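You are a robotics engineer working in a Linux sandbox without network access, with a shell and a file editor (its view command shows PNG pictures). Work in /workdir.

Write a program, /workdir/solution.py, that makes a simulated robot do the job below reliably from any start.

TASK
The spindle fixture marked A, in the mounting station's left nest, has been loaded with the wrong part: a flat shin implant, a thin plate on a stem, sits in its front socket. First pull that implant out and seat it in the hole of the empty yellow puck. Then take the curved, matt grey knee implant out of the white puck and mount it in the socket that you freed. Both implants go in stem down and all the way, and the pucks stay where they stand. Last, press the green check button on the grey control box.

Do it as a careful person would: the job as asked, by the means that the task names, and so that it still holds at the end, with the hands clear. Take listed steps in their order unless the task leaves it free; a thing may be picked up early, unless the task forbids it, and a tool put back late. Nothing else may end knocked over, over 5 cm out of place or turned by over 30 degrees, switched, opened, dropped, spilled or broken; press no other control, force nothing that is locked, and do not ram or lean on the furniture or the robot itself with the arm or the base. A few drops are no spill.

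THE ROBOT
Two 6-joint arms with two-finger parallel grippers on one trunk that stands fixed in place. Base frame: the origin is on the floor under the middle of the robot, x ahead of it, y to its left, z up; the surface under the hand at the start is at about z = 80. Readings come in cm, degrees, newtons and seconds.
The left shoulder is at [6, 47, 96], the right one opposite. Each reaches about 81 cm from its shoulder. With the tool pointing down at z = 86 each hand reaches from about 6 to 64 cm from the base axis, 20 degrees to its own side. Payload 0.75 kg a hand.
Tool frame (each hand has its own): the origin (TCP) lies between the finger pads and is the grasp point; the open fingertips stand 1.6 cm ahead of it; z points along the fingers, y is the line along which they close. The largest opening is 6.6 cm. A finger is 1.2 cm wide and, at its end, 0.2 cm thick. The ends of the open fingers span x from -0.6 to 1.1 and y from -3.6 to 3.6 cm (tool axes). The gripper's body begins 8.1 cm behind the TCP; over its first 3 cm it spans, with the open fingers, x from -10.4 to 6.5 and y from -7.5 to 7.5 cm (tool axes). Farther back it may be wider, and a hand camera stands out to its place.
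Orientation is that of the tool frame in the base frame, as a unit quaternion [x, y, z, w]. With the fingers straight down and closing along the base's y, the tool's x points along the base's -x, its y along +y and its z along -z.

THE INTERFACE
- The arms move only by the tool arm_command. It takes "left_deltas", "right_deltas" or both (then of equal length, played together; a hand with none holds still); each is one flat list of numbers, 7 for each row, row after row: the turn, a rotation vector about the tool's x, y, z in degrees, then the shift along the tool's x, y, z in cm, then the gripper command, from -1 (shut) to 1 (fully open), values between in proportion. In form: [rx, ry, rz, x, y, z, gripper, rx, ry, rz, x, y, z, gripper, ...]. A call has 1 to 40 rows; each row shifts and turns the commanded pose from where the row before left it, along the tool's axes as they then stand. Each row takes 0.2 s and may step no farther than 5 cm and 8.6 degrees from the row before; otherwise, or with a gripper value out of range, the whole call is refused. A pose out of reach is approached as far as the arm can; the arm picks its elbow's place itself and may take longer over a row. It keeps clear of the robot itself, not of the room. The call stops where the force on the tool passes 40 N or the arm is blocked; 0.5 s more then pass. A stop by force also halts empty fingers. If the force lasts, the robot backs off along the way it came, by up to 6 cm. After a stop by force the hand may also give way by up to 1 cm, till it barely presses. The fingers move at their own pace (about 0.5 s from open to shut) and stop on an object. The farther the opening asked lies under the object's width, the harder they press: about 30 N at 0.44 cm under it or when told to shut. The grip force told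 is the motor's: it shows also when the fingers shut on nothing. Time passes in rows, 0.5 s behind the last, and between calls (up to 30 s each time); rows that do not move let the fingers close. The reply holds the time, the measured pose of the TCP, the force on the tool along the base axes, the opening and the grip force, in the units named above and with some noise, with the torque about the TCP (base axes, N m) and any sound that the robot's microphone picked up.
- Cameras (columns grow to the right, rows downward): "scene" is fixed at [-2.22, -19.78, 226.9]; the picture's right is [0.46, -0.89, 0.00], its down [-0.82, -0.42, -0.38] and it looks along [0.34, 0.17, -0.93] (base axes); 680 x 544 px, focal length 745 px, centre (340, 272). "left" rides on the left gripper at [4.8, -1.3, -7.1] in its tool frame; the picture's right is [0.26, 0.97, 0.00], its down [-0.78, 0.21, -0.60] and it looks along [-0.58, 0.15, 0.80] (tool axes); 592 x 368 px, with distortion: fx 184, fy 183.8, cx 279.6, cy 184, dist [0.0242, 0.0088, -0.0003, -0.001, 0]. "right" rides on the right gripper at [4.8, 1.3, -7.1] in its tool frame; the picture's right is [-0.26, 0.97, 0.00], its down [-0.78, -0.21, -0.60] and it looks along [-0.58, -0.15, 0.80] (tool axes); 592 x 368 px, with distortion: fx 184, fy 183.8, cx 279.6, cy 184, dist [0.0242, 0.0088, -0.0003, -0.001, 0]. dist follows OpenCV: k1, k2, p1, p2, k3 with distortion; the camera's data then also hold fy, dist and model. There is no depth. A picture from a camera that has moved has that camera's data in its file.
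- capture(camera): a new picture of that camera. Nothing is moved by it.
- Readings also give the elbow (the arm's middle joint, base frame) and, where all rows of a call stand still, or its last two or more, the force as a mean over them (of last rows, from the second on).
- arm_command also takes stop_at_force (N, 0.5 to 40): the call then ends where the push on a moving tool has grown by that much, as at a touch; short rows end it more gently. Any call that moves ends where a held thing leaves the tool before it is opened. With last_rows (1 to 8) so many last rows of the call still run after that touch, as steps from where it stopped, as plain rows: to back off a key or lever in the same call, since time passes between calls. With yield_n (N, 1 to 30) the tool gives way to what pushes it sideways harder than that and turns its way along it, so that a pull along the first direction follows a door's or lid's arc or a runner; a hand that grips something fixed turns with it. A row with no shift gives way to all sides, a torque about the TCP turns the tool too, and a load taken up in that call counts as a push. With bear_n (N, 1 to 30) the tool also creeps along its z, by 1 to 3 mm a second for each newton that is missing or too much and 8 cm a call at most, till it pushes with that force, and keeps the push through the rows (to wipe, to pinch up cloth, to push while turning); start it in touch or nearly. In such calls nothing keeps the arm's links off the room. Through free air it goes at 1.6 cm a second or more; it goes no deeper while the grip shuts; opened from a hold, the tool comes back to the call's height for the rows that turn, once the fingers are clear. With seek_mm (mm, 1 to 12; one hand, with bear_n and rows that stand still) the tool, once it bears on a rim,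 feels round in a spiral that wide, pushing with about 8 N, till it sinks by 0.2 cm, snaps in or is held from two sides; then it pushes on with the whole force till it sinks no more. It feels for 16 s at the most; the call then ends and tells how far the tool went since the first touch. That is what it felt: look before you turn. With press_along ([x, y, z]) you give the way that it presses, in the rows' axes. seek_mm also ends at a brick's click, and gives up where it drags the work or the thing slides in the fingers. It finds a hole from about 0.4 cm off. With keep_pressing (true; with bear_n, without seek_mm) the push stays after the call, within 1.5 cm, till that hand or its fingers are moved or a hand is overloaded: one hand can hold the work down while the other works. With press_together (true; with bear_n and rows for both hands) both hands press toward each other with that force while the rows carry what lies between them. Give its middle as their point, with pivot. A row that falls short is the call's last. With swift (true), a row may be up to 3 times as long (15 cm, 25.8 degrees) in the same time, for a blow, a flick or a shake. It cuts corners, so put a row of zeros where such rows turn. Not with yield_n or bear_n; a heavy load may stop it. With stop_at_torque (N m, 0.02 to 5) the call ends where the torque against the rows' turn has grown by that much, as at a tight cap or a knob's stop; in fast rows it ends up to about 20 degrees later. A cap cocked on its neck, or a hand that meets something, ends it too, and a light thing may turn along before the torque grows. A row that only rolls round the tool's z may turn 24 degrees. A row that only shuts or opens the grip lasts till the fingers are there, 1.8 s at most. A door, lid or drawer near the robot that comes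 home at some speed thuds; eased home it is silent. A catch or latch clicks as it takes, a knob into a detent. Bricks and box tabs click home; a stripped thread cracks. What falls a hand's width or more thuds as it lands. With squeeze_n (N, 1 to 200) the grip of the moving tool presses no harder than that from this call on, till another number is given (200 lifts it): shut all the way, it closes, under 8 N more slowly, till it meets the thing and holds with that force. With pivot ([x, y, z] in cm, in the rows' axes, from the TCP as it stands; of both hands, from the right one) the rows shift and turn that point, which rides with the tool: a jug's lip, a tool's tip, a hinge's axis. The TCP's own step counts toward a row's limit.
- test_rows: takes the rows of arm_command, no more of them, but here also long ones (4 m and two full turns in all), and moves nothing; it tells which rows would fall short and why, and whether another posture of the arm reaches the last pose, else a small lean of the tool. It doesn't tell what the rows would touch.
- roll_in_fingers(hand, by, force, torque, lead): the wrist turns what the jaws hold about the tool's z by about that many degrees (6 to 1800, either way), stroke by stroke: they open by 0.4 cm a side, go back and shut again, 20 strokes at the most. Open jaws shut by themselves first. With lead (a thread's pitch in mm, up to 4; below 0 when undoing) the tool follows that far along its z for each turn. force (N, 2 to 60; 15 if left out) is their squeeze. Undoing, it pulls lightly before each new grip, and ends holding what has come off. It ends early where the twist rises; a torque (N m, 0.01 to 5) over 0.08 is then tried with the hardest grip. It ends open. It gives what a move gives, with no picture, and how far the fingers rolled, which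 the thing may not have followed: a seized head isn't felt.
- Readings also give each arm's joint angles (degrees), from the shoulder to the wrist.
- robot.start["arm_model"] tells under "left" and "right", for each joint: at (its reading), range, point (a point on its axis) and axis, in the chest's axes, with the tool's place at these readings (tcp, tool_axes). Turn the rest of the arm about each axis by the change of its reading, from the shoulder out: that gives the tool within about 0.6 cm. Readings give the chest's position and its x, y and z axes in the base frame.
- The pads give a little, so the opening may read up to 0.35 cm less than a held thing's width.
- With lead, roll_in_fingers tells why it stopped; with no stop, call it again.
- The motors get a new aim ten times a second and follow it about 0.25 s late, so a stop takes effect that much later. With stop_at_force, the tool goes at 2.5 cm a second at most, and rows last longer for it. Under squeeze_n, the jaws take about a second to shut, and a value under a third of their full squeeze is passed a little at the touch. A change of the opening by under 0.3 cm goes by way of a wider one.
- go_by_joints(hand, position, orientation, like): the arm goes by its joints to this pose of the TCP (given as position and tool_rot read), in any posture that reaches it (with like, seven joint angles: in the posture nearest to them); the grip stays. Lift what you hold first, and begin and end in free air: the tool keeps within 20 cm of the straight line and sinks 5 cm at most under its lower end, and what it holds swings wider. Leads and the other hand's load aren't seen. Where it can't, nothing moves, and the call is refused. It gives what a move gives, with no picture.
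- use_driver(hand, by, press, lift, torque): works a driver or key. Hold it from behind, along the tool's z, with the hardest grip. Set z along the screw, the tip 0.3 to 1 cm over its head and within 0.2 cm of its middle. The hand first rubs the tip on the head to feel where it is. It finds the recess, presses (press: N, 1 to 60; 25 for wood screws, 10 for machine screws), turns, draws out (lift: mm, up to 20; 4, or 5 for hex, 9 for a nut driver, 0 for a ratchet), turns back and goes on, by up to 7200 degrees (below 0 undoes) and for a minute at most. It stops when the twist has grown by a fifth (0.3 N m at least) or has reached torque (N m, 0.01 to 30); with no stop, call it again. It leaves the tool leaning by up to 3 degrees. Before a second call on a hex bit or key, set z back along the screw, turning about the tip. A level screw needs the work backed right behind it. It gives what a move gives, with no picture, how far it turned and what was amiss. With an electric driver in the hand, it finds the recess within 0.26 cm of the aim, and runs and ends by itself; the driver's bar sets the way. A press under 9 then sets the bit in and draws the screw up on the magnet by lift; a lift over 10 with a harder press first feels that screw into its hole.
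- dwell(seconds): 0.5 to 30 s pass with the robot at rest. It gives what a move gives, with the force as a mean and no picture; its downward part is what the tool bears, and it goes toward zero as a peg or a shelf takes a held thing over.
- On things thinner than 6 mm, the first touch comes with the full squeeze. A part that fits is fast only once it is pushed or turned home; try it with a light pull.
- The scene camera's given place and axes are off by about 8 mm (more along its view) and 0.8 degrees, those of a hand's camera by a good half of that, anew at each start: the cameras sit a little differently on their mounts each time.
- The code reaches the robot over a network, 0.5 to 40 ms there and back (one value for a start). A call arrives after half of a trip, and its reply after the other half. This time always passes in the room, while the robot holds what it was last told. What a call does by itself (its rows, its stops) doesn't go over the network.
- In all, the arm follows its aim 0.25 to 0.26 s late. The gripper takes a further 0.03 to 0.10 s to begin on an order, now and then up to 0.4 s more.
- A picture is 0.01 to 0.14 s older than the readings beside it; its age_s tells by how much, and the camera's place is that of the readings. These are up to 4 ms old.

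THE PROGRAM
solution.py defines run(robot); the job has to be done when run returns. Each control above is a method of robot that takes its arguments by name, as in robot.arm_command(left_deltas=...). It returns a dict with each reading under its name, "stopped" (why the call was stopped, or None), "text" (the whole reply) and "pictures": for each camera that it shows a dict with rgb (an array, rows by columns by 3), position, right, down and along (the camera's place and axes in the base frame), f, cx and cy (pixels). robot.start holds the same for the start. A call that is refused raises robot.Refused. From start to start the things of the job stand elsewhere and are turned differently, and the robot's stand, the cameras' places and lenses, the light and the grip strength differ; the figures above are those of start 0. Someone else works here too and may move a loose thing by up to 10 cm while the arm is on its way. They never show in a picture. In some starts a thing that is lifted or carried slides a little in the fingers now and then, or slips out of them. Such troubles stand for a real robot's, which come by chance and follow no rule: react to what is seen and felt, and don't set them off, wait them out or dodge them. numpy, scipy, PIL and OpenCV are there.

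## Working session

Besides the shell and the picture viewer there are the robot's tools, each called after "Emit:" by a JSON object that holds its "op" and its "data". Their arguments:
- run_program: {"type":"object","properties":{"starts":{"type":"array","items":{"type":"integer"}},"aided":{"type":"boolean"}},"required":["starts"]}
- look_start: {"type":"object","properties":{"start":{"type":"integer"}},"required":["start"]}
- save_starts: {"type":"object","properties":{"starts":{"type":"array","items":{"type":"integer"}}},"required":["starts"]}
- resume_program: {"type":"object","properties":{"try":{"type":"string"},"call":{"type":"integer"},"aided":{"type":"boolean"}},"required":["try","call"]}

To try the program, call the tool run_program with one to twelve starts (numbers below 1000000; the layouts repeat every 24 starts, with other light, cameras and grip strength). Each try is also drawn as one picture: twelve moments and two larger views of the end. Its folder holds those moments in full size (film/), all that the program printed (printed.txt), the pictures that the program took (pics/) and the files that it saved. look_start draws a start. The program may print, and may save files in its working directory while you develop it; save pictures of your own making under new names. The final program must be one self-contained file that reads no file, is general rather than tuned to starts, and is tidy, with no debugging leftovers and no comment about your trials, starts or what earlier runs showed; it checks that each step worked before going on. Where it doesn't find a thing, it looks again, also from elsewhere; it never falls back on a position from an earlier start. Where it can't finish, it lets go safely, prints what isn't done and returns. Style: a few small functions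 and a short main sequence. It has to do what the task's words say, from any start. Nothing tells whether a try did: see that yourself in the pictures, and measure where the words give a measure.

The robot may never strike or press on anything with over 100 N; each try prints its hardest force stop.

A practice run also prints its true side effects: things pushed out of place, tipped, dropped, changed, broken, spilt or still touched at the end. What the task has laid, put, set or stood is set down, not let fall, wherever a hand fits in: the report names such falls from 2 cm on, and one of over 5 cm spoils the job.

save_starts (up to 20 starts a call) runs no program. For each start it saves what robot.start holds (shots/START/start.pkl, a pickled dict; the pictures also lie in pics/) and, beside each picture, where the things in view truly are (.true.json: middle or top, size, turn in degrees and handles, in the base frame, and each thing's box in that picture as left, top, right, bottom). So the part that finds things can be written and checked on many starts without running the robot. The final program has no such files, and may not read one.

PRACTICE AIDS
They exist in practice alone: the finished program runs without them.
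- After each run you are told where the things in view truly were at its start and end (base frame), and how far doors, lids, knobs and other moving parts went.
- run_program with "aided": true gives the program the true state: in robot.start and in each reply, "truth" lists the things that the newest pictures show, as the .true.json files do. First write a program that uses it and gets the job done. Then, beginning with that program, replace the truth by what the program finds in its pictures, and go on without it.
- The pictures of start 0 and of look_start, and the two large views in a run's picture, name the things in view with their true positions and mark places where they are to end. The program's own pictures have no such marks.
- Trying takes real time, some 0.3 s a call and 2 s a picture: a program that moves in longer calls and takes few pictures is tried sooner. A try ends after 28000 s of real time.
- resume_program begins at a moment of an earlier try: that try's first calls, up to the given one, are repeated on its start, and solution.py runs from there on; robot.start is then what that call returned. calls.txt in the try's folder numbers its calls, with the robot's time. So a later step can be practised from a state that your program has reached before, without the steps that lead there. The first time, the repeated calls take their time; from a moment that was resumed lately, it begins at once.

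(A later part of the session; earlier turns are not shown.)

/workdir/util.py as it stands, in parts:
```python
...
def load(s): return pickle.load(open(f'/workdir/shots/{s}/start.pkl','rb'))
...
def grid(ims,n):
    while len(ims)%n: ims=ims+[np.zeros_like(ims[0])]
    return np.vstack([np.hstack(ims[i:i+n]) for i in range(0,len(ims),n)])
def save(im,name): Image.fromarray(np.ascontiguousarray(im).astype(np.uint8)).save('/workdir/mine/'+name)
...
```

```bash
cd /workdir; cat arm.py
```

```text
# The arms

def heading(yaw, pitch, roll=0.0, position=(0, 0, 0)):
    """Tool pose that points along yaw and down by pitch; with no roll, its camera hangs underneath."""
    turn = Rotation.from_euler('ZYX', [yaw, pitch, roll], degrees=True).as_rotvec(degrees=True)
    return pose(position, turn) @ pose(turn=[0, 90, 0])


def difference(A, B):
    """Shift and turn from pose A to pose B, along the base axes."""
    return np.r_[B[:3, 3] - A[:3, 3], turn_of(B @ inv(A))]


class Unfinished(Exception):
    """A step cannot be done."""


class Lost(Unfinished):
    """Things are not as they were last seen; a new look may help."""


def capture(robot, camera):
    return View(robot.capture(camera=camera)['pictures'][camera])


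def scene_view(robot):
    view = capture(robot, 'scene')
    eye = view.camera[:3, 3]
    view.camera = pose(eye, view.levelling_turn(1.0)) @ pose(-eye) @ view.camera
    return view


WRIST = np.array([0.0, 0.0, -20.0])
OPEN = 6.6


class Hand:
    """One arm and its gripper. Poses are those of the fingers where the hand's camera sees them.

    load is the implant that it holds, and held that implant's pose in the hand."""
    load = held = width = None

    def __init__(self, robot, side):
        self.robot, self.side, self.opening = robot, side, 1.0
        self.model, self.chest = robot.start['arm_model'][side], np.array(robot.start['chest position'])
        self.joints = [i for i, axis in enumerate(self.model['axis']) if any(axis)]
        self.limits = np.array(self.model['range'])[self.joints].T
        self.bend = self.mount = self.looked_from = np.eye(4)
        self.read(robot.start)
        self.aim, self.home = self.q.copy(), self.pose
        # How far a joint's aim must lead it before friction lets it turn: backwards, forwards (degrees).
        self.lead = np.array([[-0.1, -2.1, -0.4, -0.1, -0.2, -0.1], [0.1, 0.0, 0.4, 0.1, 0.1, 0.1]])

    def read(self, reply):
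        self.reply, self.gap = reply, reply[self.side + '_finger_gap']
        turn = Rotation.from_quat(reply[self.side + '_tool_rot']).as_rotvec(degrees=True)
        self.tool = pose(reply[self.side + '_position'], turn)
        self.q = self.inverse(self.tool, np.array(reply[self.side + '_joint angles'])[self.joints])[0]

    @property
    def pose(self):
        return self.tool @ self.bend

    def forward(self, q):
        """Tool pose at these joint angles, and its Jacobian."""
        T, axes, points = pose(self.chest), [], []
        for angle, i in zip(q, self.joints):
            axis, point = np.array(self.model['axis'][i]), np.array(self.model['point'][i])
            axes.append(T[:3, :3] @ axis)
            points.append(apply(T, point))
            T = T @ pose(point, (angle - self.model['at'][i]) * unit(axis)) @ pose(-point)
        T = T @ pose(self.model['tcp'], turn_of(np.transpose(self.model['tool_axes'])))
        return T, np.vstack([np.radians(np.cross(axes, T[:3, 3] - np.array(points))).T, np.transpose(axes)])

    def inverse(self, tool, q):
        """Joint angles near q for this tool pose, and whether they reach it."""
        for _ in range(25):
            T, J = self.forward(q)
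            error = difference(T, tool)
            if np.abs(error).max() < 0.003:
                break
            step = np.linalg.solve(J.T @ J + 1e-4 * np.eye(6), J.T @ error)
            q = np.clip(q + step / max(1, np.abs(step).max() / 15), *self.limits)
        return q, np.abs(error).max() < 0.1

    def plan(self, goals, step):
        """Joint angles along straight ways from goal to goal; None if a part of them is out of reach."""
        q, path = self.q, []
        for goal in goals:
            begin = self.forward(q)[0]
            way = difference(begin, goal @ inv(self.bend))
            count = int(np.ceil(max(np.linalg.norm(way[:3]) / step, np.linalg.norm(way[3:]) / (2.2 * step), 1)))
            for share in np.arange(1, count + 1) / count:
                T = pose(turn=share * way[3:]) @ begin
                T[:3, 3] = begin[:3, 3] + share * way[:3]
                q, reached = self.inverse(T, q)
                if not reached:
                    return None
                path.append(q)
        return path

    def rows(self, aims):
        poses = [self.forward(q)[0] for q in [self.aim] + aims]
        steps = [inv(a) @ b for a, b in zip(poses, poses[1:])]
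        return {self.side + '_deltas': [float(v) for T in steps for v in (*turn_of(T), *T[:3, 3], self.opening)]}

    def aims(self, path):
        """Aims that take up each joint's slack before it turns, so the hand keeps to the path; and the last turn."""
        aims, q, lead = [], self.q, np.clip(self.aim - self.q, *self.lead)
        for following in path:
            turn = (following - q) * (np.abs(following - q) > [0.03, 0.08, 0.08, 0.1, 0.1, 0.1])
            wanted = np.where(turn == 0, lead, np.where(turn > 0, self.lead[1], self.lead[0]))
            if np.abs(wanted - lead).max() > 0.5:
                aims += [q + wanted] * (2 if abs(wanted[1] - lead[1]) > 1 else 1)
            aims.append(following + wanted)
            q, lead = following, wanted
        return aims, turn

    def can_reach(self, *goals):
        path = self.plan(goals, 3.5)
        if path is None:
            return False
        return 'fall short' not in self.robot.test_rows(**self.rows(self.aims(path)[0][-40:]))['text']

    def send(self, aims):
        """Command these joint angles one after another, with rows between where a step would be too long."""
        wanted, aims = aims, []
        for a, b in zip([self.aim] + wanted, wanted):
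            way = difference(self.forward(a)[0], self.forward(b)[0])
            between = int(max(np.linalg.norm(way[:3]) / 4.5, np.linalg.norm(way[3:]) / 7.5))
            aims += list(np.linspace(a, b, 2 + between)[1:])
        for first in range(0, len(aims), 40):
            self.read(self.robot.arm_command(**self.rows(aims[first:first + 40])))
            self.aim = aims[first:first + 40][-1]
            if self.reply['stopped']:
                self.aim = self.q.copy()
                return False
        return True

    def follow(self, path, touching=False):
        before, (aims, turn) = self.q, self.aims(path)
        done = self.send(aims + aims[-1:])
        CTRL.append(dict(side=self.side,before=before,want=path[-1],aim=self.aim,q=self.q,turn=turn,lead=self.lead.copy(),touching=touching,done=done,gap=self.gap,n=len(path)))  #D
        if done and not touching:
            self.learn(np.sign(turn), np.abs(self.q - before) > 0.15)
        return done

    def learn(self, way, turned):
        """A joint at rest lies within its slack, and one that has just turned lies at the end of it."""
        trail = self.aim - self.q
        end = np.where(way > 0, self.lead[1], self.lead[0])
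        self.lead += np.where((way != 0) & (turned | (way * (trail - end) > 0)), 0.5 * (trail - end), 0)

    def move(self, *goals, step=2.0, touching=False):
        """Go straight to each goal. The joints' friction alone can stop a call, so a free move is repeated slower."""
        for pace in (step, step / 2, step / 3):
            path = self.plan(goals, pace)
            if path is None:
                raise Lost(f'a place is out of the {self.side} hand\'s reach')
            if self.follow(path, touching) or touching:
                return
        raise Lost(f'the {self.side} arm is blocked')

    def lift(self, by, step=2.0):
        self.move(pose([0, 0, by]) @ self.pose, step=step)

    def retreat(self, by):
        self.move(self.pose @ pose([0, 0, -by]), step=1.2)

    def swing(self, angle):
        """Turn the whole arm about its shoulder's upright axis, to this reading."""
        angles = np.linspace(self.q[0], angle, 2 + int(abs(angle - self.q[0]) / 3))[1:]
        self.follow([np.r_[a, self.q[1:]] for a in angles])

    def set_gap(self, gap):
        self.opening, self.load = min(2 * gap / OPEN - 1, 1), None
        self.send([self.aim] * 4)

    def grip(self, implant, grasp, width):
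        self.set_gap(0)
        self.load, self.held, self.width = implant, inv(grasp), width

    def holds(self):
        return self.load is not None and self.width / 2 < self.gap < self.width + 0.6

    def look(self):
        """A picture from the hand. The station's straight edges in it tell how the hand is truly turned."""
        view = capture(self.robot, self.side)
        view.camera = self.pose @ self.mount @ inv(self.tool) @ view.camera
        view.cover(whole_fingers(self.gap), self.pose)
        doubt = min(1 + np.linalg.norm(difference(self.looked_from, self.tool)) / 10, 4)
        self.straighten(view, view.levelling_turn(doubt))
        self.looked_from = self.tool
        return view

    def straighten(self, view, turn):
        """The hand and its picture lie turned by this much more, round the wrist, than was thought."""
        before = self.pose
        self.bend = self.bend @ pose(WRIST, turn @ before[:3, :3]) @ pose(-WRIST)
        view.camera = self.pose @ inv(before) @ view.camera
        return self.pose @ inv(before)

    def find_fingers(self):
        """Where the camera sits on the hand, from where it sees the fingertips."""
        view = capture(self.robot, self.side)
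        T, _ = search(view, fingertips(self.gap), [self.tool], [0.55, 0.55, 0.55, 0.1, 0.1, 0.1], 8000)
        self.mount = pose(-(inv(self.tool) @ T)[:3, 3])
```

```bash
cd /workdir; cat task.py
```

```text
# The job

YELLOW, GREEN = [[1, 0, -1], [0, 1, -1]], [[-1, 1, 0], [0, 1, -1]]
NEAR, FAR = [0.35, 0.35, 0.35, 0.6, 0.6, 0.6], [1.3, 1.3, 1.3, 1.2, 1.2, 1.2]
TABLE = 80.0
FINGERTIPS = pose([-0.4, 0, -1.6])


class Shin:
    """Pinched flat by its plate, from the front.

    It counts as seen where a picture has more than the share shown of its edges.
    grasp and review are poses of the hand; the implant may slide and turn round pinch, to within play of one of slides.
    Its tip comes to the hole by way of entry, is measured at the places in showing, is drawn along sweep till
    overshoot past the hole's middle, and is pushed in by depth."""
    name, parts, shown = 'shin implant', SHIN, 0.45
    width, height, depth = 0.53, 5.23, 1.8
    grasp = pose([-0.2, 0, 4.965]) @ heading(0, 0, -90) @ pose([-1.7, 0, -1.6])
    review = heading(0, 30, -90, [0, 0, 1]) @ pose([-2.5, 0, -8])
    pinch, play = pose([-0.6, 1.3, 4.965]), [0.4, 0.5, 0.05, 0.6, 0.6, 6]
    slides = [pose(), pose([0.8, 0, 0])]
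    entry, showing = [-3, 0, 8], [[-2.5, 0, 4.5], [0, 1, 4], [0, 0, 2.5]]
    sweep, overshoot = np.array([1.0, 0, 0]), 0.35


class Knee:
    """Pinched across its width, from the front. The other hand can hold it by the stem, from behind."""
    name, parts, shown = 'knee implant', KNEE, 0.58
    width, height, depth = 5.65, 7.55, 2.8
    grasp = pose([0, 0, 4.9]) @ heading(0, 20) @ pose([0.2, 0, -2.0])
    stem_grasp = pose([0.5, 0, 1.5]) @ heading(180, 15)
    review = pose([-7, 0, 0]) @ SEATED @ grasp
    pinch, play = pose([-2.15, 0, 5.95]), [0.3, 0.1, 0.3, 1.2, 3.2, 2]
    slides = [pose([0, 0, -before], [0, swing, 0]) @ pose([0, 0, -after])
              for before, after in ((0.3, 0), (1.3, 0), (0, 1.3)) for swing in range(-21, 90, 12)]
    entry, showing = [-17.5, -2, 8], [[-10, -7.5, 6], [-8, -6, 5.5], [-7, -5, 4]]
    sweep, overshoot = np.array([0, 1.0, 0]), 0.8


def check_grip(hand):
    if hand.load and not hand.holds():
        raise Unfinished(f'the {hand.load.name} has slipped out of the fingers')


class Holder:
    """A puck, the fixture or the control box, with the implant that stands in it at first.

    area: x from, x to, y from, y to and z of where to look for it. yaw: the direction from which it is loaded."""

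    def __init__(self, name, shape, area, tint=None, load=None):
        self.name, self.shape, self.area, self.tint, self.load = name, shape, area, tint, load
        self.pose, self.yaw = None, 0

    @property
    def parts(self):
        return self.shape + (moved(self.load.parts, SEATED) if self.load else [])

    def places(self, step):
        x0, x1, y0, y1, z = self.area
        x, y = np.meshgrid(np.arange(x0, x1, step), np.arange(y0, y1, step))
        return np.dstack([x, y, np.full(x.shape, z)])

    def find_in(self, view):
        if not self.tint:
            guesses = [pose(place) for place in self.places(12).reshape(-1, 3)]
            return search(view, self.parts, guesses, [3, 3, 0.3, 0.1, 0.1, 0.3], 3000)
        drop, radius = (2.1, 4.6) if self.shape is PUCK else (0, 1.3)
        guess = pose([0, 0, drop]) @ coloured_spot(view, self.tint, self.places(0.25) - [0, 0, drop], radius)
        return search(view, self.parts, [guess], [0.6, 0.6, 0.3, 0.1, 0.1, 0.3])

    def spot(self, views):
        """Find it roughly, anywhere in its area, in whichever picture shows it best."""
        T, share = max((self.find_in(view) for view in views), key=lambda fit: fit[1])
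        self.pose = T if share > 0.45 else None
        say('spot', self.name, T[:3, 3], round(share, 2))  #D

    def track(self, hand, spreads=(NEAR, FAR), hidden=None):
        """Look from the hand, and place it by that picture. hidden: parts and pose of what stands in front of it."""
        check_grip(hand)
        view = hand.look()
        hidden = (hand.load.parts, hand.pose @ hand.held) if hand.load else hidden
        clear = view.copy().cover(*hidden) if hidden else view
        for spread in spreads:
            T, share = search(clear, self.parts, [self.pose], spread, 3000 if spread is NEAR else 12000)
            note(clear, self.parts, T, share, self.name)  #D
            if share > 0.6:
                break
        if share < 0.55:
            raise Lost(f'the {self.name} is not to be seen')
        upright = np.degrees(np.cross(T[:3, 2], UP)) if self.shape is PUCK else -turn_of(T)
        self.pose = hand.straighten(view, upright) @ T
        redo(view, hand, self.pose @ inv(T))  #D
        if not self.load:
            self.pose = pose(self.pose[:3, 3])
        return view


class HandedKnee:
    """The knee implant in the other hand, near an expected pose."""
    MIDDLE = pose([0, 0, 4.5])

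    def __init__(self, expected):
        self.expected = self.pose = expected

    def track(self, hand):
        view, guesses = hand.look(), [self.expected @ self.MIDDLE, self.pose @ self.MIDDLE]
        T, share = search(view, moved(KNEE, inv(self.MIDDLE)), guesses, [0.8, 0.8, 0.8, 2, 4.5, 2], 25000)
        note(view, KNEE, T @ inv(self.MIDDLE), share, 'handed')  #D
        if share > 0.4:
            self.pose = T @ inv(self.MIDDLE)


def close_in(hand, thing, place):
    """Go along the fingers to this place at the thing, and look again after each step."""
    for back, within in ((6, 1.0), (3.2, 0.25), (1.5, 0.25), (0, 0.25)):
        goal = place @ pose([0, 0, -back])
        for _ in range(4):
            hand.move(thing.pose @ goal, step=1.5)
            thing.track(hand)
            state(hand, f'approach {back}', thing.pose @ goal)  #D
            if np.linalg.norm(difference(hand.pose, thing.pose @ goal)[:3]) < within:
                break


def take(hand, holder, vantage):
    """Grip the holder's implant and pull it straight up out of its hole."""
    implant = holder.load
    hand.move(holder.pose @ vantage, step=3)
    holder.track(hand, [FAR[:5] + [3 if holder.shape is PUCK else 1.2]])
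    hand.set_gap(implant.width + 2.1)
    close_in(hand, holder, SEATED @ implant.grasp)
    hand.grip(implant, implant.grasp, implant.width)
    start = hand.pose
    for height in (1.5, 3.5, 5):
        if hand.holds():
            hand.move(pose([0, 0, height]) @ start, step=0.6, touching=height > 4)
            hand.look()
            state(hand, 'lift', pose([0, 0, height]) @ start)  #D
    if not hand.holds():
        hand.set_gap(implant.width + 2.1)
        raise Lost(f'the {implant.name} does not come out of the {holder.name}')
    holder.load = None


def swing_in(hand):
    """By how many degrees the knee implant has swung between the fingers since it was gripped."""
    return turn_of(Knee.grasp @ hand.held)[1]


def easy_yaw(hand):
    """The direction from which the knee implant reaches the fixture with neither elbow nor wrist nearly straight."""
    return 14 - swing_in(hand) / 2


def regrip(hand, helper):
    """The helper holds the knee implant by the stem while the hand grips it anew."""
    say('REGRIP', swing_in(hand))  #D
    before, between = hand.pose, heading(45, 55, 0, [42, -15, 106])
    meeting = pose([37, -4, 103], [0, 0, 90]) @ pose(turn=[0, swing_in(hand) / 2, 0]) @ inv(hand.held)
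    for goal in (between, meeting, meeting):
        hand.move(goal, step=3)
        hand.look()
    check_grip(hand)
    expected = hand.pose @ hand.held
    helper.move(expected @ Knee.stem_grasp @ pose([0, 0, -10]), step=3)
    knee = HandedKnee(expected)
    knee.track(helper)
    close_in(helper, knee, Knee.stem_grasp)
    helper.grip(Knee, Knee.stem_grasp, 1.15)
    state(helper, 'stem gripped')  #D
    if helper.holds():
        for _ in range(3):
            hand.set_gap(OPEN)
            hand.retreat(7)
            close_in(hand, HandedKnee(expected), Knee.grasp)
            hand.grip(Knee, Knee.grasp, Knee.width)
            if hand.holds():
                break
        else:
            raise Unfinished('the knee implant cannot be gripped anew')
    helper.set_gap(OPEN)
    helper.retreat(8)
    helper.move(helper.home, step=3)
    for goal in (between, before):
        hand.move(goal, step=3)
        hand.look()


class Insertion:
    """Puts an implant into a holder's hole. Places are the stem tip's, from the mouth, in axes turned by yaw."""
    LEAN = 12

    def __init__(self, hand, implant, holder):
        self.hand, self.implant, self.holder = hand, implant, holder
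        self.round_pinch = moved(implant.parts, inv(implant.pinch))

    @property
    def mouth(self):
        return self.holder.pose @ pose(turn=[0, 0, self.holder.yaw])

    @property
    def tip(self):
        return (inv(self.mouth) @ self.hand.pose @ self.hand.held)[:3, 3]

    @property
    def swung(self):
        return self.implant is Knee and not -6 < swing_in(self.hand) < 13

    def go(self, *places, lean=0, step=1.0):
        turn = lean * np.cross(UP, self.implant.sweep)
        goals = [self.mouth @ pose(place, turn) @ inv(self.hand.held) for place in places]
        self.hand.move(*goals, step=step, touching=places[-1][2] < 0)

    def guide(self, *places, lean=0, step=0.5):
        self.go(*places, lean=lean, step=step)
        place = places[-1]  #D
        view = self.holder.track(self.hand)
        state(self.hand, f'put {np.round(place, 2)} tip {self.tip} {turn_of(inv(self.mouth) @ self.hand.pose @ self.hand.held).round(1)}')  #D
        LOG[-1].update(place=place, tip=self.hand.pose @ self.hand.held, hole=self.holder.pose, yaw=self.holder.yaw, name=self.implant.name)  #D
        return view

    def measure(self):
        """Find how it lies in the hand, as what stands still while the background moves."""
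        hand, implant, views = self.hand, self.implant, []
        for place in implant.showing:
            self.go(place, step=2)
            views.append(hand.look() if self.holder.shape is FIXTURE else self.holder.track(hand, [FAR]))
        check_grip(hand)
        stack = views[-1].copy([view.rgb for view in views])
        gripped = hand.pose @ inv(implant.grasp) @ implant.pinch
        T, _ = search(stack, self.round_pinch, [gripped @ slide for slide in implant.slides], implant.play, 3000)
        share = _  #D
        hand.held = inv(hand.pose) @ T @ inv(implant.pinch)
        say('MEASURE', implant.name, (inv(gripped) @ T)[:3, 3], turn_of(inv(gripped) @ T).round(1), 'tip', (implant.grasp @ hand.held)[:3, 3], round(share, 2), hand.gap)  #D
        note(views[-1], implant.parts, hand.pose @ hand.held, share, implant.name)  #D

    def follows_slide(self, view):
        """If it has slid in the fingers since it was measured, place it anew; False where that won't do."""
        hand, pinch = self.hand, self.implant.pinch
        before = hand.pose @ hand.held @ pinch
        T, share = search(view, self.round_pinch, [before], self.implant.play)
        if share < 0.18 + refine(view, self.round_pinch, before, np.divide(NEAR, 5), (2, 2))[1]:
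            return True
        hand.held = inv(hand.pose) @ T @ inv(pinch)
        say('SLID', self.implant.name, (inv(before) @ T)[:3, 3], turn_of(inv(before) @ T).round(1), round(share, 2))  #D
        return share > 0.6 and not self.swung

    def lines_up(self, place):
        """Hover with the leaning stem just over this place."""
        for height in (1.5, 0.6, 0.6, 0.6, 0.6):
            if not self.follows_slide(self.guide(place + height * UP, lean=self.LEAN, step=1 if height > 1 else 0.5)):
                return False
            if height < 1 and np.linalg.norm((self.tip - place)[:2]) < 0.2:
                break
        return True

    def height_in_hole(self, view):
        """How far above the hole's bottom the picture shows the implant; None if it does not show it in the hole."""
        guesses = [self.mouth @ pose([0, 0, height - DEPTH]) for height in (0.1, 0.9)]
        above_mouth = view.copy().cover(MOUTH, self.mouth)
        T, share = search(above_mouth, self.implant.parts, guesses, [0.04, 0.04, 0.2, 1.2, 1.2, 5])
        say('SEEN', self.implant.name, difference(self.mouth @ SEATED, T), round(share, 2))  #D
        note(view, self.implant.parts, T, share, self.implant.name)  #D
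        return (T - self.mouth)[2, 3] + DEPTH if share > self.implant.shown else None

    def enters(self, aside):
        """Lean the stem, draw its low edge across the hole till it drops in, stand it up and push it down."""
        implant = self.implant
        middle = aside * np.cross(UP, implant.sweep)
        start = middle - 0.35 * implant.sweep
        if not self.lines_up(start):
            return False
        self.guide(start - 0.45 * UP, middle + implant.overshoot * implant.sweep - 0.6 * UP, lean=self.LEAN, step=0.2)
        self.guide(-0.9 * UP)
        if self.tip[2] > -0.45:
            return False
        return self.height_in_hole(self.guide(-implant.depth * UP)) is not None and self.tip[2] < 0.8 - implant.depth

    def put_in(self, helper):
        self.go(self.implant.entry, step=2)
        self.hand.look()
        for aside in (0, 0, 0, 0.2, -0.2) * 2 + (0, 0.3, -0.3) * 2:
            self.measure()
            if self.swung:
                regrip(self.hand, helper)
                continue
            if self.holder.shape is FIXTURE:
                self.holder.yaw = easy_yaw(self.hand)
                self.go([-3, 0, 2.4])
                self.holder.track(self.hand, [FAR])
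            if self.enters(aside):
                self.hand.set_gap(self.implant.width + 3.5)
                return self.hand.retreat(4.3)
            self.hand.lift(max(2.3 - self.tip[2], 0.5), 0.6)
        raise Unfinished(f'the {self.implant.name} does not go into the {self.holder.name}')

    def push_home(self):
        on_top = pose([0, 0, self.implant.height - DEPTH], turn_of(self.implant.review)) @ FINGERTIPS
        self.hand.set_gap(0)
        for height in (3, -0.4, 3):
            self.hand.move(self.mouth @ pose([0, 0, height]) @ on_top, step=0.8, touching=height < 0)
            state(self.hand, f'push home {height}')  #D
        self.hand.set_gap(OPEN)

    def check(self):
        """See that it stands all the way in, if need be from other places; where it stands too high, push it down."""
        for aside in (0, 2, -2, 0):
            self.hand.move(self.mouth @ pose([0, aside, 0]) @ self.implant.review)
            height = self.height_in_hole(self.holder.track(self.hand, [FAR], (self.implant.parts, self.mouth @ SEATED)))
            if height is not None:
                if height < 0.45:
                    return
                self.push_home()
        raise Unfinished(f'the {self.implant.name} is not seen seated in the {self.holder.name}')


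def free_yaw(hand, puck, other):
    """The direction from which the hand reaches the puck with most room to spare, and keeps clear of the other one."""
    for spare, yaw in product((1, 0, -1), sorted(range(-70, 30, 5), key=lambda yaw: abs(yaw + 32))):
        goal = puck.pose @ pose([0, 0, -Shin.depth - spare], [0, 0, yaw]) @ inv(hand.held)
        body = apply(goal, [[x, 0, z] for x in (-10.4, -5, 0, 6.5) for z in (-8, -13, -19)])
        clear = other.pose is None or np.linalg.norm(body - other.pose[:3, 3], axis=1).min() > 7.5
        if clear and hand.can_reach(pose([0, 0, 13]) @ goal, goal, goal @ pose([0, 0, -4.3 - spare])):
            say('yaw', yaw, spare)  #D
            return yaw
    raise Lost(f'the {puck.name} is out of reach')


def withdraw(hand, holder):
    """Take the hand, and what it holds, away from the holder."""
    if holder.shape is not FIXTURE:
        return hand.lift(max(0, 102 - hand.pose[2, 3]), 1)
    if hand.holds() and holder.pose is not None:
        hand.lift(np.clip(2.3 + (holder.pose - hand.pose @ hand.held)[2, 3], 0, 5), 0.6)
    hand.retreat(10)


def lay_down(hand, pucks):
    """Lay what the hand holds on the table, well away from the pucks."""
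    taken = [puck.pose[:2, 3] for puck in pucks if puck.pose is not None]
    free = [(38, y) for y in range(-60, 30, 5) if all(np.linalg.norm(place - (38, y)) > 13 for place in taken)]
    place = min(free, key=lambda place: abs(place[1] - hand.pose[1, 3]))
    along = hand.pose[:3, 2]
    above = pose(turn=unit(np.cross(UP, along)) * (80 + np.degrees(np.arcsin(along[2])))) @ hand.pose
    above[:3, 3] = *place, 100
    hand.move(above)
    hand.look()
    lowest = min(apply(hand.pose @ hand.held, part.points)[:, 2].min() for part in hand.load.parts)
    hand.move(pose([0, 0, TABLE - 0.2 - lowest]) @ hand.pose, step=0.6, touching=True)


class Job:
    """The hands, the things and the steps of the job."""

    def __init__(self, robot):
        self.robot, self.right, self.left = robot, Hand(robot, 'right'), Hand(robot, 'left')
        self.fixture = Holder('fixture', FIXTURE, (60, 80, -40, 5, 105.6), load=Shin)
        self.yellow = Holder('yellow puck', PUCK, (24, 70, -65, 10, 84.6), YELLOW)
        self.white = Holder('white puck', PUCK, (36, 62, -40, 15, 84.6), load=Knee)
        self.panel = Holder('control box', PANEL, (40, 80, 0, 70, 87.4), GREEN)
        view = scene_view(robot)
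        for holder in (self.fixture, self.yellow, self.white, self.panel):
            self.spot(holder, [view.copy()])
        for hand in (self.right, self.left):
            hand.find_fingers()
            hand.look()

    def spot(self, holder, views):
        if holder is self.white and self.yellow.pose is not None:
            views = [view.cover(PUCK, self.yellow.pose) for view in views]
        holder.spot(views)

    def persist(self, step, hand, holder):
        """Do a step at a holder. While that is not found, swing the arm elsewhere and search its whole area again."""
        for swing in (10, -15, 35, None):
            try:
                if holder.pose is None:
                    raise Lost(f'the {holder.name} is not to be found')
                return step()
            except Lost as trouble:
                say('LOST', trouble)  #D
                if swing is None or self.left.load:
                    raise
            withdraw(hand, holder)
            views = [hand.look()]
            hand.swing(swing if hand is self.right else -swing)
            self.spot(holder, views + [hand.look(), scene_view(self.robot)])

    def pull_shin(self):
        self.right.move(self.fixture.pose @ heading(0, 30, 0, [-18, -3, 8]), step=3)
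        take(self.right, self.fixture, heading(0, 0, -90, [-11, -1.5, 4]))
        self.right.move(pose([-10, 0, 1]) @ self.right.pose)

    def seat_shin(self):
        insertion = Insertion(self.right, Shin, self.yellow)
        if self.right.load:
            self.yellow.yaw = free_yaw(self.right, self.yellow, self.white)
            insertion.put_in(self.left)
        insertion.check()
        self.right.lift(8)
        self.right.set_gap(OPEN)

    def take_knee(self):
        take(self.right, self.white, heading(0, 55, 0, [-6, 0, 11.5]))
        self.right.lift(12)

    def mount_knee(self):
        insertion = Insertion(self.right, Knee, self.fixture)
        if self.right.load:
            self.fixture.yaw = 10
            insertion.put_in(self.left)
        insertion.check()
        self.right.move(heading(10, 45, 0, [28, -58, 112]), step=3)

    def press_button(self):
        def over(height):
            return self.panel.pose @ pose([0, 0, height]) @ heading(0, 60) @ FINGERTIPS

        hand = self.left
        hand.set_gap(0)
        hand.move(over(8) @ pose([0, 0, -3]), step=3)
        self.panel.track(hand, [FAR])
        for depth in (1.5, 2, 2.5):
            for height in (4, 2, 0.8):
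                hand.move(over(height), step=0.5 if height < 2 else 1.5)
                self.panel.track(hand)
                state(hand, f'press {height}', over(height))  #D
            hand.move(over(-depth), step=0.5, touching=True)
            clicked = 'click' in hand.reply['text']
            hand.move(over(4), step=1.5)
            if clicked:
                return hand.move(hand.home, step=3)
        raise Unfinished('the check button does not click')

    def let_go(self, holder):
        """Lay down what is still held and take the hands clear, an empty one first."""
        for hand in sorted((self.right, self.left), key=Hand.holds):
            with suppress(Unfinished, self.robot.Refused):
                if hand.holds():
                    withdraw(hand, holder)
                    lay_down(hand, (self.yellow, self.white))
                hand.set_gap(OPEN)
                hand.retreat(8)


def run(robot):
    robot = Spy(robot)  #D
    job = Job(robot)
    steps = [('pull the shin implant out of the fixture', job.pull_shin, job.right, job.fixture),
             ('seat the shin implant in the yellow puck', job.seat_shin, job.right, job.yellow),
             ('take the knee implant out of the white puck', job.take_knee, job.right, job.white),
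             ('mount the knee implant in the fixture', job.mount_knee, job.right, job.fixture),
             ('press the check button', job.press_button, job.left, job.panel)]
    steps = hook(job, steps)  #D
    for done, (_, step, hand, holder) in enumerate(steps):
        try:
            job.persist(step, hand, holder)
        except (Unfinished, robot.Refused) as trouble:
            say('UNFINISHED', trouble); hand.look()  #D
            job.let_go(holder)
            print(f'Stopped: {trouble}. Not done:', '; '.join(name for name, *_ in steps[done:]))
            return
```

```bash
cd /workdir; cat hook_drop.py; echo ------; cat dbg.py; echo ------; cat devlib.py devtail.py; echo -----; cat mk.sh; cat build.py; ls runs/049_start1; grep -h FELL runs/049_*/dev.txt
```

```text
def hook(job, steps):
    rng=np.random.default_rng(int(abs(job.yellow.pose[1,3])*1000))
    def drop():
        r=job.right; take(r, job.white, heading(0, 55, 0, [-6, 0, 11.5])); r.lift(rng.uniform(1,12))
        job.robot.arm_command(**r.rows([r.aim]*8),squeeze_n=1); r.set_gap(OPEN); job.robot.arm_command(**r.rows([r.aim]*5),squeeze_n=200)
        r.lift(max(1,104-r.pose[2,3])); r.move(r.home,step=3); r.look(); scene_view(job.robot)
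        t=[x for x in LOG[-1]['truth'] if 'knee' in x['name']]; say('FELL',t)
        if not t: return
        c=np.array(t[0]['centre'])
        if c[2]<80: return
        h=r if c[1]<0 else job.left; sh=np.array([6,-47 if h is r else 47]); az=np.degrees(np.arctan2(*(c[:2]-sh)[::-1]))
        for da,pitch,back in ((0,60,14),(0,60,9),(15,70,8),(-15,50,8)):
            with suppress(Lost):
                h.move(heading(az+da,pitch,0,[c[0],c[1],83])@pose([0,0,-back]),step=3); h.look(); LOG[-1]['fallen']=(da,pitch,back)
    return [('x',drop,job.right,job.white)]
------
from util import *
from vis import *
np.set_printoptions(suppress=True, linewidth=220, precision=2)
def tool_of(l,side='right'):
    T=np.eye(4); T[:3,:3]=Rotation.from_quat(l[side+'_tool_rot']).as_matrix(); T[:3,3]=l[side+'_position']; return T
def overlay(view,items,k=3,box=None,flip=True,gamma=0.8):
    im=cv2.resize((255*(view.rgb/255)**gamma).astype(np.uint8),None,fx=k,fy=k,interpolation=cv2.INTER_CUBIC)
    allp=[]
    for parts,T in items:
        edge,uv,normal,off,tr=matches(view,parts,T,2)
        for p,o,t in zip(uv,off,tr):
            q=((p+0.5)*k-0.5); allp.append(q)
            cv2.circle(im,(int(round(q[0])),int(round(q[1]))),1,(0,255,0) if t*np.exp(-.5*(o/.7)**2)>.5 else (255,0,0),-1)
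    if box is not None:
        allp=np.array(allp); c=(allp.min(0)+allp.max(0))/2 if len(allp) else np.array(im.shape[1::-1])/2
        im=cv2.getRectSubPix(im,box,(float(round(c[0])),float(round(c[1]))))
    return im[::-1,::-1] if flip else im
exec(open('/workdir/models.py').read())
def levelled(l,side='right',pivot=0.0,off=(0,0,0)):
    v=View(l['pic']); tool=tool_of(l['last'],side); v.cover(whole_fingers(l['last'][side+'_finger_gap']),tool@pose(off),6)
    turn=v.levelling_turn(5); c=apply(tool,[0,0,-pivot])
    B=pose(c,turn)@pose(-c); v.camera=B@v.camera; v.tool=B@tool; v.turn=turn
    return v
def relog(l):
    v=View(l['pic']); v.camera=l['camera']; v.cover(whole_fingers(l['gap']),l['hand']); return v
def upright_im(l,im):
    d=l['camera'][:3,:3].T@[0,0,-1.]; k=int(round(np.degrees(np.arctan2(d[0],d[1]))/90))
    return np.ascontiguousarray(np.rot90(im,-k))
def sheet(run,idx,k=2.5,box=(500,500),n=4,name='a.png',centre=None,plain=False):
    L=pickle.load(open(f'/workdir/runs/{run}/log.pkl','rb')); ims=[]
    for i in idx:
        l=L[i]; v=View(l['pic']); v.camera=l.get('camera',v.camera); fits=[] if plain else l.get('fits',[])
        im=overlay(v,[],k,None,flip=False)
        for parts,T,sh,free in fits:
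            v.free=np.unpackbits(free).reshape(v.free.shape)
            edge,uv,normal,off,tr=matches(v,[Part(*p) for p in parts],T,2)
            for p,o,t in zip(uv,off,tr):
                q=((p+0.5)*k-0.5); cv2.circle(im,(int(round(q[0])),int(round(q[1]))),1,(0,255,0) if t*np.exp(-.5*(o/.7)**2)>.5 else (255,0,0),-1)
        if box:
            c=v.project(apply(l['hand'],centre or [0,0,3]))*k
            im=cv2.getRectSubPix(im,box,(float(round(c[0])),float(round(c[1]))))
        if 'camera' in l: im=upright_im(l,im)
        cv2.putText(im,f'{i} '+' '.join(f'{f[2]:.2f}' for f in fits),(5,20),0,0.6,(255,255,0),2); ims.append(im)
    H,W=(max(i.shape[k] for i in ims) for k in (0,1))
    save(grid([np.pad(i,((0,H-i.shape[0]),(0,W-i.shape[1]),(0,0))) for i in ims],n),name)
------
import numpy as np, cv2, pickle, time
from scipy.spatial.transform import Rotation as Rot

def tool_axes(yaw, pitch, roll=0.0):
    """Tool frame pointing along yaw, pitched down by pitch, camera underneath."""
    base = np.array([[0, 0, 1], [0, 1, 0], [-1, 0, 0]], float)
    return Rot.from_euler('ZYX', [yaw, pitch, roll], degrees=True).as_matrix() @ base

class Arm:
    def __init__(s, robot, side):
        s.robot, s.side, s.last = robot, side, robot.start
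        s.p, s.R = s.read()
        s.grip = 1.0
        s.log = []
    def read(s):
        return np.array(s.last[s.side + '_position'], float), Rot.from_quat(s.last[s.side + '_tool_rot']).as_matrix()
    def rows(s, p, R, step=3.0, turn=6.0, grip=None):
        rv = Rot.from_matrix(s.R.T @ R).as_rotvec()
        n = int(max(1, np.ceil(np.linalg.norm(p - s.p) / step), np.ceil(np.degrees(np.linalg.norm(rv)) / turn)))
        out, Rk = [], s.R
        for k in range(n):
            out += [*np.degrees(rv / n), *(Rk.T @ (p - s.p) / n), s.grip if grip is None else grip]
            Rk = Rk @ Rot.from_rotvec(rv / n).as_matrix()
        return [float(v) for v in out]
    def move(s, p, R=None, step=3.0, turn=6.0, grip=None, still=0, **kw):
        p = np.array(p, float); R = s.R if R is None else R
        if grip is not None: s.grip = grip
        rows = s.rows(p, R, step, turn) + [0, 0, 0, 0, 0, 0, s.grip] * still
        for i in range(0, len(rows), 280):
            s.last = s.robot.arm_command(**{s.side + '_deltas': rows[i:i + 280]}, **kw)
            if s.last['stopped']: break
        s.p, s.R = p, R
        s.show()
        return s.last
    def show(s, tag=''):
        p, R = s.read(); l = s.last
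        print(tag, 't', l['t'], 'cmd', s.p.round(2), 'err', (p - s.p).round(2), np.degrees(Rot.from_matrix(R @ s.R.T).as_rotvec()).round(1), 'F', l[s.side + '_force'], 'gap', l[s.side + '_finger_gap'], l[s.side + '_grip_force'], 'q', l[s.side + '_joint angles'], l['stopped'] or '')
    def shot(s, tag='', cam=None):
        r = s.robot.capture(camera=cam or s.side)
        s.log.append(dict(tag=tag, pic=r['pictures'][cam or s.side], r={k: v for k, v in r.items() if k != 'pictures'}, last={k: v for k, v in s.last.items() if k != 'pictures'}))
        return r['pictures'][cam or s.side]
    def dump(s):
        pickle.dump(s.log, open('log.pkl', 'wb'))

def kinematics(model, chest, angles):
    """TCP position, tool axes and Jacobian (cm and degrees per degree) at these joint readings."""
    R, t, axes, points = np.eye(3), np.array(chest, float), [], []
    for at, q, point, axis in zip(model['at'], angles, np.array(model['point']), np.array(model['axis'])):
        if axis.any():
            axes.append(R @ axis); points.append(R @ point + t)
            turn = Rot.from_rotvec(np.radians(q - at) * axis).as_matrix()
            R, t = R @ turn, t + R @ (point - turn @ point)
    tcp = R @ model['tcp'] + t
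    J = np.vstack([np.radians(np.cross(axes, tcp - np.array(points))).T, np.transpose(axes)])
    return tcp, R @ np.array(model['tool_axes']).T, J

_run=run
def run(robot):
    try: _run(robot)
    finally: dump()
-----
cat vis.py models.py arm.py dev.py ${1:-hook.py} task.py devtail.py > solution.py
import re
head='''"""Moves the shin implant from fixture A to the yellow puck, mounts the knee implant in its place and presses check.

Things are found by fitting the edges of solid models to pictures. The arms' readings are corrected from the hand's
pictures and their friction is made up for joint by joint. Lengths are in cm and angles in degrees.
"""
'''
src=''.join(open(f).read().rstrip('\n')+'\n\n\n' for f in ('vis.py','models.py','arm.py','task.py'))
src=''.join(l for l in src.splitlines(True) if not l.rstrip().endswith('#D'))
src=re.sub(r'\n{4,}','\n\n\n',src).rstrip('\n')+'\n'
open('solution.py','w').write(head+src)
for w in ('say(','note(','state(','LOG','CTRL','hook','Spy','truth','open(','redo('):
    if w in src: print('LEFT',w)
print(len(src.splitlines()),'lines; longest',max(map(len,src.splitlines())))
calls.txt
ctrl.pkl
dev.txt
film
film.png
log.pkl
pics
printed.txt
solution.py
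FELL []
FELL [{'name': 'matt knee implant', 'centre': [52.4, 28.9, 83.7], 'size': [6.0, 5.7, 7.8], 'yaw': -13.0, 'tilt': 149, 'foot_top_z': [78.9, 88.5]}]
FELL [{'name': 'matt knee implant', 'centre': [46.2, -17.3, 83.7], 'size': [6.0, 5.7, 7.8], 'yaw': 114.0, 'tilt': 149, 'foot_top_z': [78.9, 88.5]}]
FELL [{'name': 'matt knee implant', 'centre': [47.3, -26.6, 83.8], 'size': [6.0, 5.7, 7.8], 'yaw': 2.0, 'tilt': 161, 'foot_top_z': [79.2, 88.4]}]
FELL []
FELL [{'name': 'matt knee implant', 'centre': [37.2, -13.1, 83.8], 'size': [6.0, 5.7, 7.8], 'yaw': -82.0, 'tilt': 161, 'foot_top_z': [79.2, 88.4]}]
FELL [{'name': 'matt knee implant', 'centre': [35.2, 13.8, 83.0], 'size': [6.0, 5.7, 7.8], 'yaw': 27.0, 'tilt': 90, 'foot_top_z': [80.0, 86.0]}]
FELL []
FELL [{'name': 'matt knee implant', 'centre': [22.3, 45.9, 3.7], 'size': [6.0, 5.7, 7.8], 'yaw': -11.0, 'tilt': 149, 'foot_top_z': [-1.1, 8.5]}]
FELL [{'name': 'matt knee implant', 'centre': [50.2, -31.3, 83.7], 'size': [6.0, 5.7, 7.8], 'yaw': -91.0, 'tilt': 149, 'foot_top_z': [78.9, 88.5]}]
```

```bash
cd /workdir; ls runs/044_start73; cat runs/044_start73/printed.txt; for f in runs/044_start73/*.txt runs/044_start73/*.json; do echo "== $f"; tail -c 1200 $f; done 2>/dev/null | tail -60
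```

```text
calls.txt
film
film.png
pics
printed.txt
solution.py
Stopped: the knee implant has slipped out of the fingers. Not done: mount the knee implant in the fixture; press the check button
28 39.5 s capture
29 41.2 s arm_command
30 41.2 s capture
31 43.3 s arm_command
32 43.3 s capture
33 45.3 s arm_command
34 45.3 s capture
35 49.3 s arm_command
36 49.3 s capture
37 52.0 s arm_command
38 52.0 s capture
39 55.4 s arm_command
40 55.4 s capture
41 59.1 s arm_command
42 59.1 s capture
43 60.8 s arm_command
44 60.8 s capture
45 63.6 s arm_command
46 65.5 s arm_command
47 68.1 s arm_command
48 68.1 s capture
49 71.2 s arm_command
50 73.5 s arm_command
51 77.3 s arm_command
52 77.3 s capture
53 79.6 s arm_command
54 82.8 s arm_command
55 82.8 s capture
56 84.6 s arm_command
57 84.6 s capture
58 86.6 s arm_command
59 86.6 s capture
60 88.3 s arm_command
61 88.3 s capture
62 90.1 s arm_command
63 90.1 s capture
64 92.4 s arm_command
65 94.2 s arm_command
66 94.2 s capture
67 96.0 s arm_command
68 96.0 s capture
69 97.7 s arm_command
70 97.8 s capture
71 100.0 s arm_command
72 100.9 s arm_command
73 104.5 s arm_command
74 104.5 s capture
75 107.0 s arm_command
76 107.0 s capture
77 108.2 s arm_command
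78 108.2 s capture
79 109.5 s arm_command
80 109.5 s capture
81 112.1 s arm_command
82 114.7 s arm_command
83 116.0 s arm_command
84 118.2 s arm_command
== runs/044_start73/printed.txt
Stopped: the knee implant has slipped out of the fingers. Not done: mount the knee implant in the fixture; press the check button
== runs/044_start73/*.json
```

```bash
cd /workdir; cat dev.py util.py; cat > t40.py <<'EOF'
from dbg import *
import glob
ims=[]
for s in (1,2,5,11,12,16):
    L=pickle.load(open(f'runs/049_start{s}/log.pkl','rb'))
    sc=[l for l in L if l['pic']['rgb'].shape[0]==544]
    print(s,len(L),len(sc),[i for i,l in enumerate(L) if 'fallen' in l])
    ims.append(sc[-1]['pic']['rgb'])
save(grid(ims,3),'a.png')
EOF
python t40.py
```

```text
import pickle, sys
np.set_printoptions(suppress=True, linewidth=220, precision=2)
LOG=[]; CTRL=[]; OUT=open('dev.txt','w')
def say(*a): print(*a,file=OUT,flush=True)
class Spy:
    def __init__(s,robot): s.r=robot; s.start=robot.start; s.Refused=robot.Refused; s.n=0; s.last=robot.start
    def __getattr__(s,name):
        f=getattr(s.r,name)
        def g(**kw):
            r=f(**kw); s.n+=1
            if name=='capture': LOG.append(dict(n=s.n,cam=kw['camera'],pic=r['pictures'][kw['camera']],last={k:v for k,v in s.last.items() if k not in('pictures','text','truth')},truth=r.get('truth')))
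            elif name=='test_rows':
                if 'short' in r['text']: say('   test_rows',r['text'][:300])
            else:
                s.last=r
                extra=[l for l in r['text'].split('\n') if not l.startswith(('t:','left_','right_','chest','right joints','left joints','truth','stops so far'))]
                if extra or r['stopped']: say('   !!',s.n,name,extra)
            return r
        return g
def dump(): pickle.dump(LOG,open('log.pkl','wb')); pickle.dump(CTRL,open('ctrl.pkl','wb'))
def state(h,tag='',goal=None):
    r=h.reply
    say(tag,'#',h.robot.n,'t',r['t'],h.pose[:3,3].round(1),'' if goal is None else difference(goal,h.pose),'F',np.round(r[h.side+'_force']).astype(int),'gap',h.gap,'q',h.q.round().astype(int))

_look=Hand.look
def _spylook(self):
    v=_look(self); LOG[-1].update(camera=v.camera.copy(),hand=self.pose.copy(),gap=self.gap,fits=[]); return v
Hand.look=_spylook
def note(view,parts,T,share,name=''):
    say('  fit',len(LOG)-1,name,T[:3,3],turn_of(T).round(1),round(share,2))
    LOG[-1].setdefault('fits',[]).append(([(p.points,p.tone,p.weight,p.span) for p in parts],T.copy(),share,np.packbits(view.free)))
def redo(view,hand,change):
    l=LOG[-1]; l.update(camera=view.camera.copy(),hand=hand.pose.copy()); l['fits']=[(f[0],change@f[1],f[2],f[3]) for f in l['fits']]
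import pickle, json, numpy as np, cv2
from PIL import Image
def load(s): return pickle.load(open(f'/workdir/shots/{s}/start.pkl','rb'))
def truth(s):
    th={}
    for c in ['scene','right','left']:
        for t in json.load(open(f'/workdir/shots/{s}/pics/000_{c}.true.json'))['things']:
            th[t['name']]=t
    return th
def proj(p,P):
    d=np.asarray(P,float)-p['position']
    x,y,z=d@p['right'],d@p['down'],d@p['along']
    return np.stack([p['cx']+p['f']*x/z,p['cy']+p['f']*y/z],-1)
def crop(img,c,r,k):
    M=np.array([[k,0,k*(r-c[0])],[0,k,k*(r-c[1])]],float)
    return cv2.warpAffine(img,M,(int(2*r*k),int(2*r*k)),flags=cv2.INTER_CUBIC)
def grid(ims,n):
    while len(ims)%n: ims=ims+[np.zeros_like(ims[0])]
    return np.vstack([np.hstack(ims[i:i+n]) for i in range(0,len(ims),n)])
def save(im,name): Image.fromarray(np.ascontiguousarray(im).astype(np.uint8)).save('/workdir/mine/'+name)
def projd(p,P):
    d=np.asarray(P,float)-p['position']
    x,y,z=d@p['right'],d@p['down'],d@p['along']
    x=x/z;y=y/z
    if 'dist' in p:
        k1,k2,p1,p2,k3=p['dist']; r2=x*x+y*y; g=1+k1*r2+k2*r2*r2+k3*r2**3
        x,y=x*g+2*p1*x*y+p2*(r2+2*x*x), y*g+p1*(r2+2*y*y)+2*p2*x*y
    return np.stack([p['cx']+p['f']*x,p['cy']+p.get('fy',p['f'])*y],-1)
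def upright(p,C,w=6,h=6,k=50,ticks=True):
    """vertical plane through C facing the camera"""
    C=np.array(C,float); d=C-p['position']; d[2]=0; d/=np.linalg.norm(d)
    r=np.cross(d,[0,0,1])
    u,v=np.meshgrid(np.arange(-w*k,w*k)/k,-np.arange(-h*k,h*k)/k)
    P=C+u[...,None]*r+v[...,None]*np.array([0,0,1.])
    m=projd(p,P).astype(np.float32)
    im=cv2.remap(p['rgb'],m[...,0],m[...,1],cv2.INTER_CUBIC)
    if ticks:
        for i in range(-int(w),int(w)+1):
            for j in range(-int(h),int(h)+1):
                cv2.circle(im,(int((w+i)*k),int((h+j)*k)),2 if (i or j) else 4,(255,0,0),-1)
    return im
1 19 2 [15, 16, 17, 18]
2 20 2 [16, 17, 18, 19]
5 20 2 [16, 17, 18, 19]
11 19 2 [15, 16, 17, 18]
12 19 2 [15, 16, 17, 18]
16 20 2 [16, 17, 18, 19]
```

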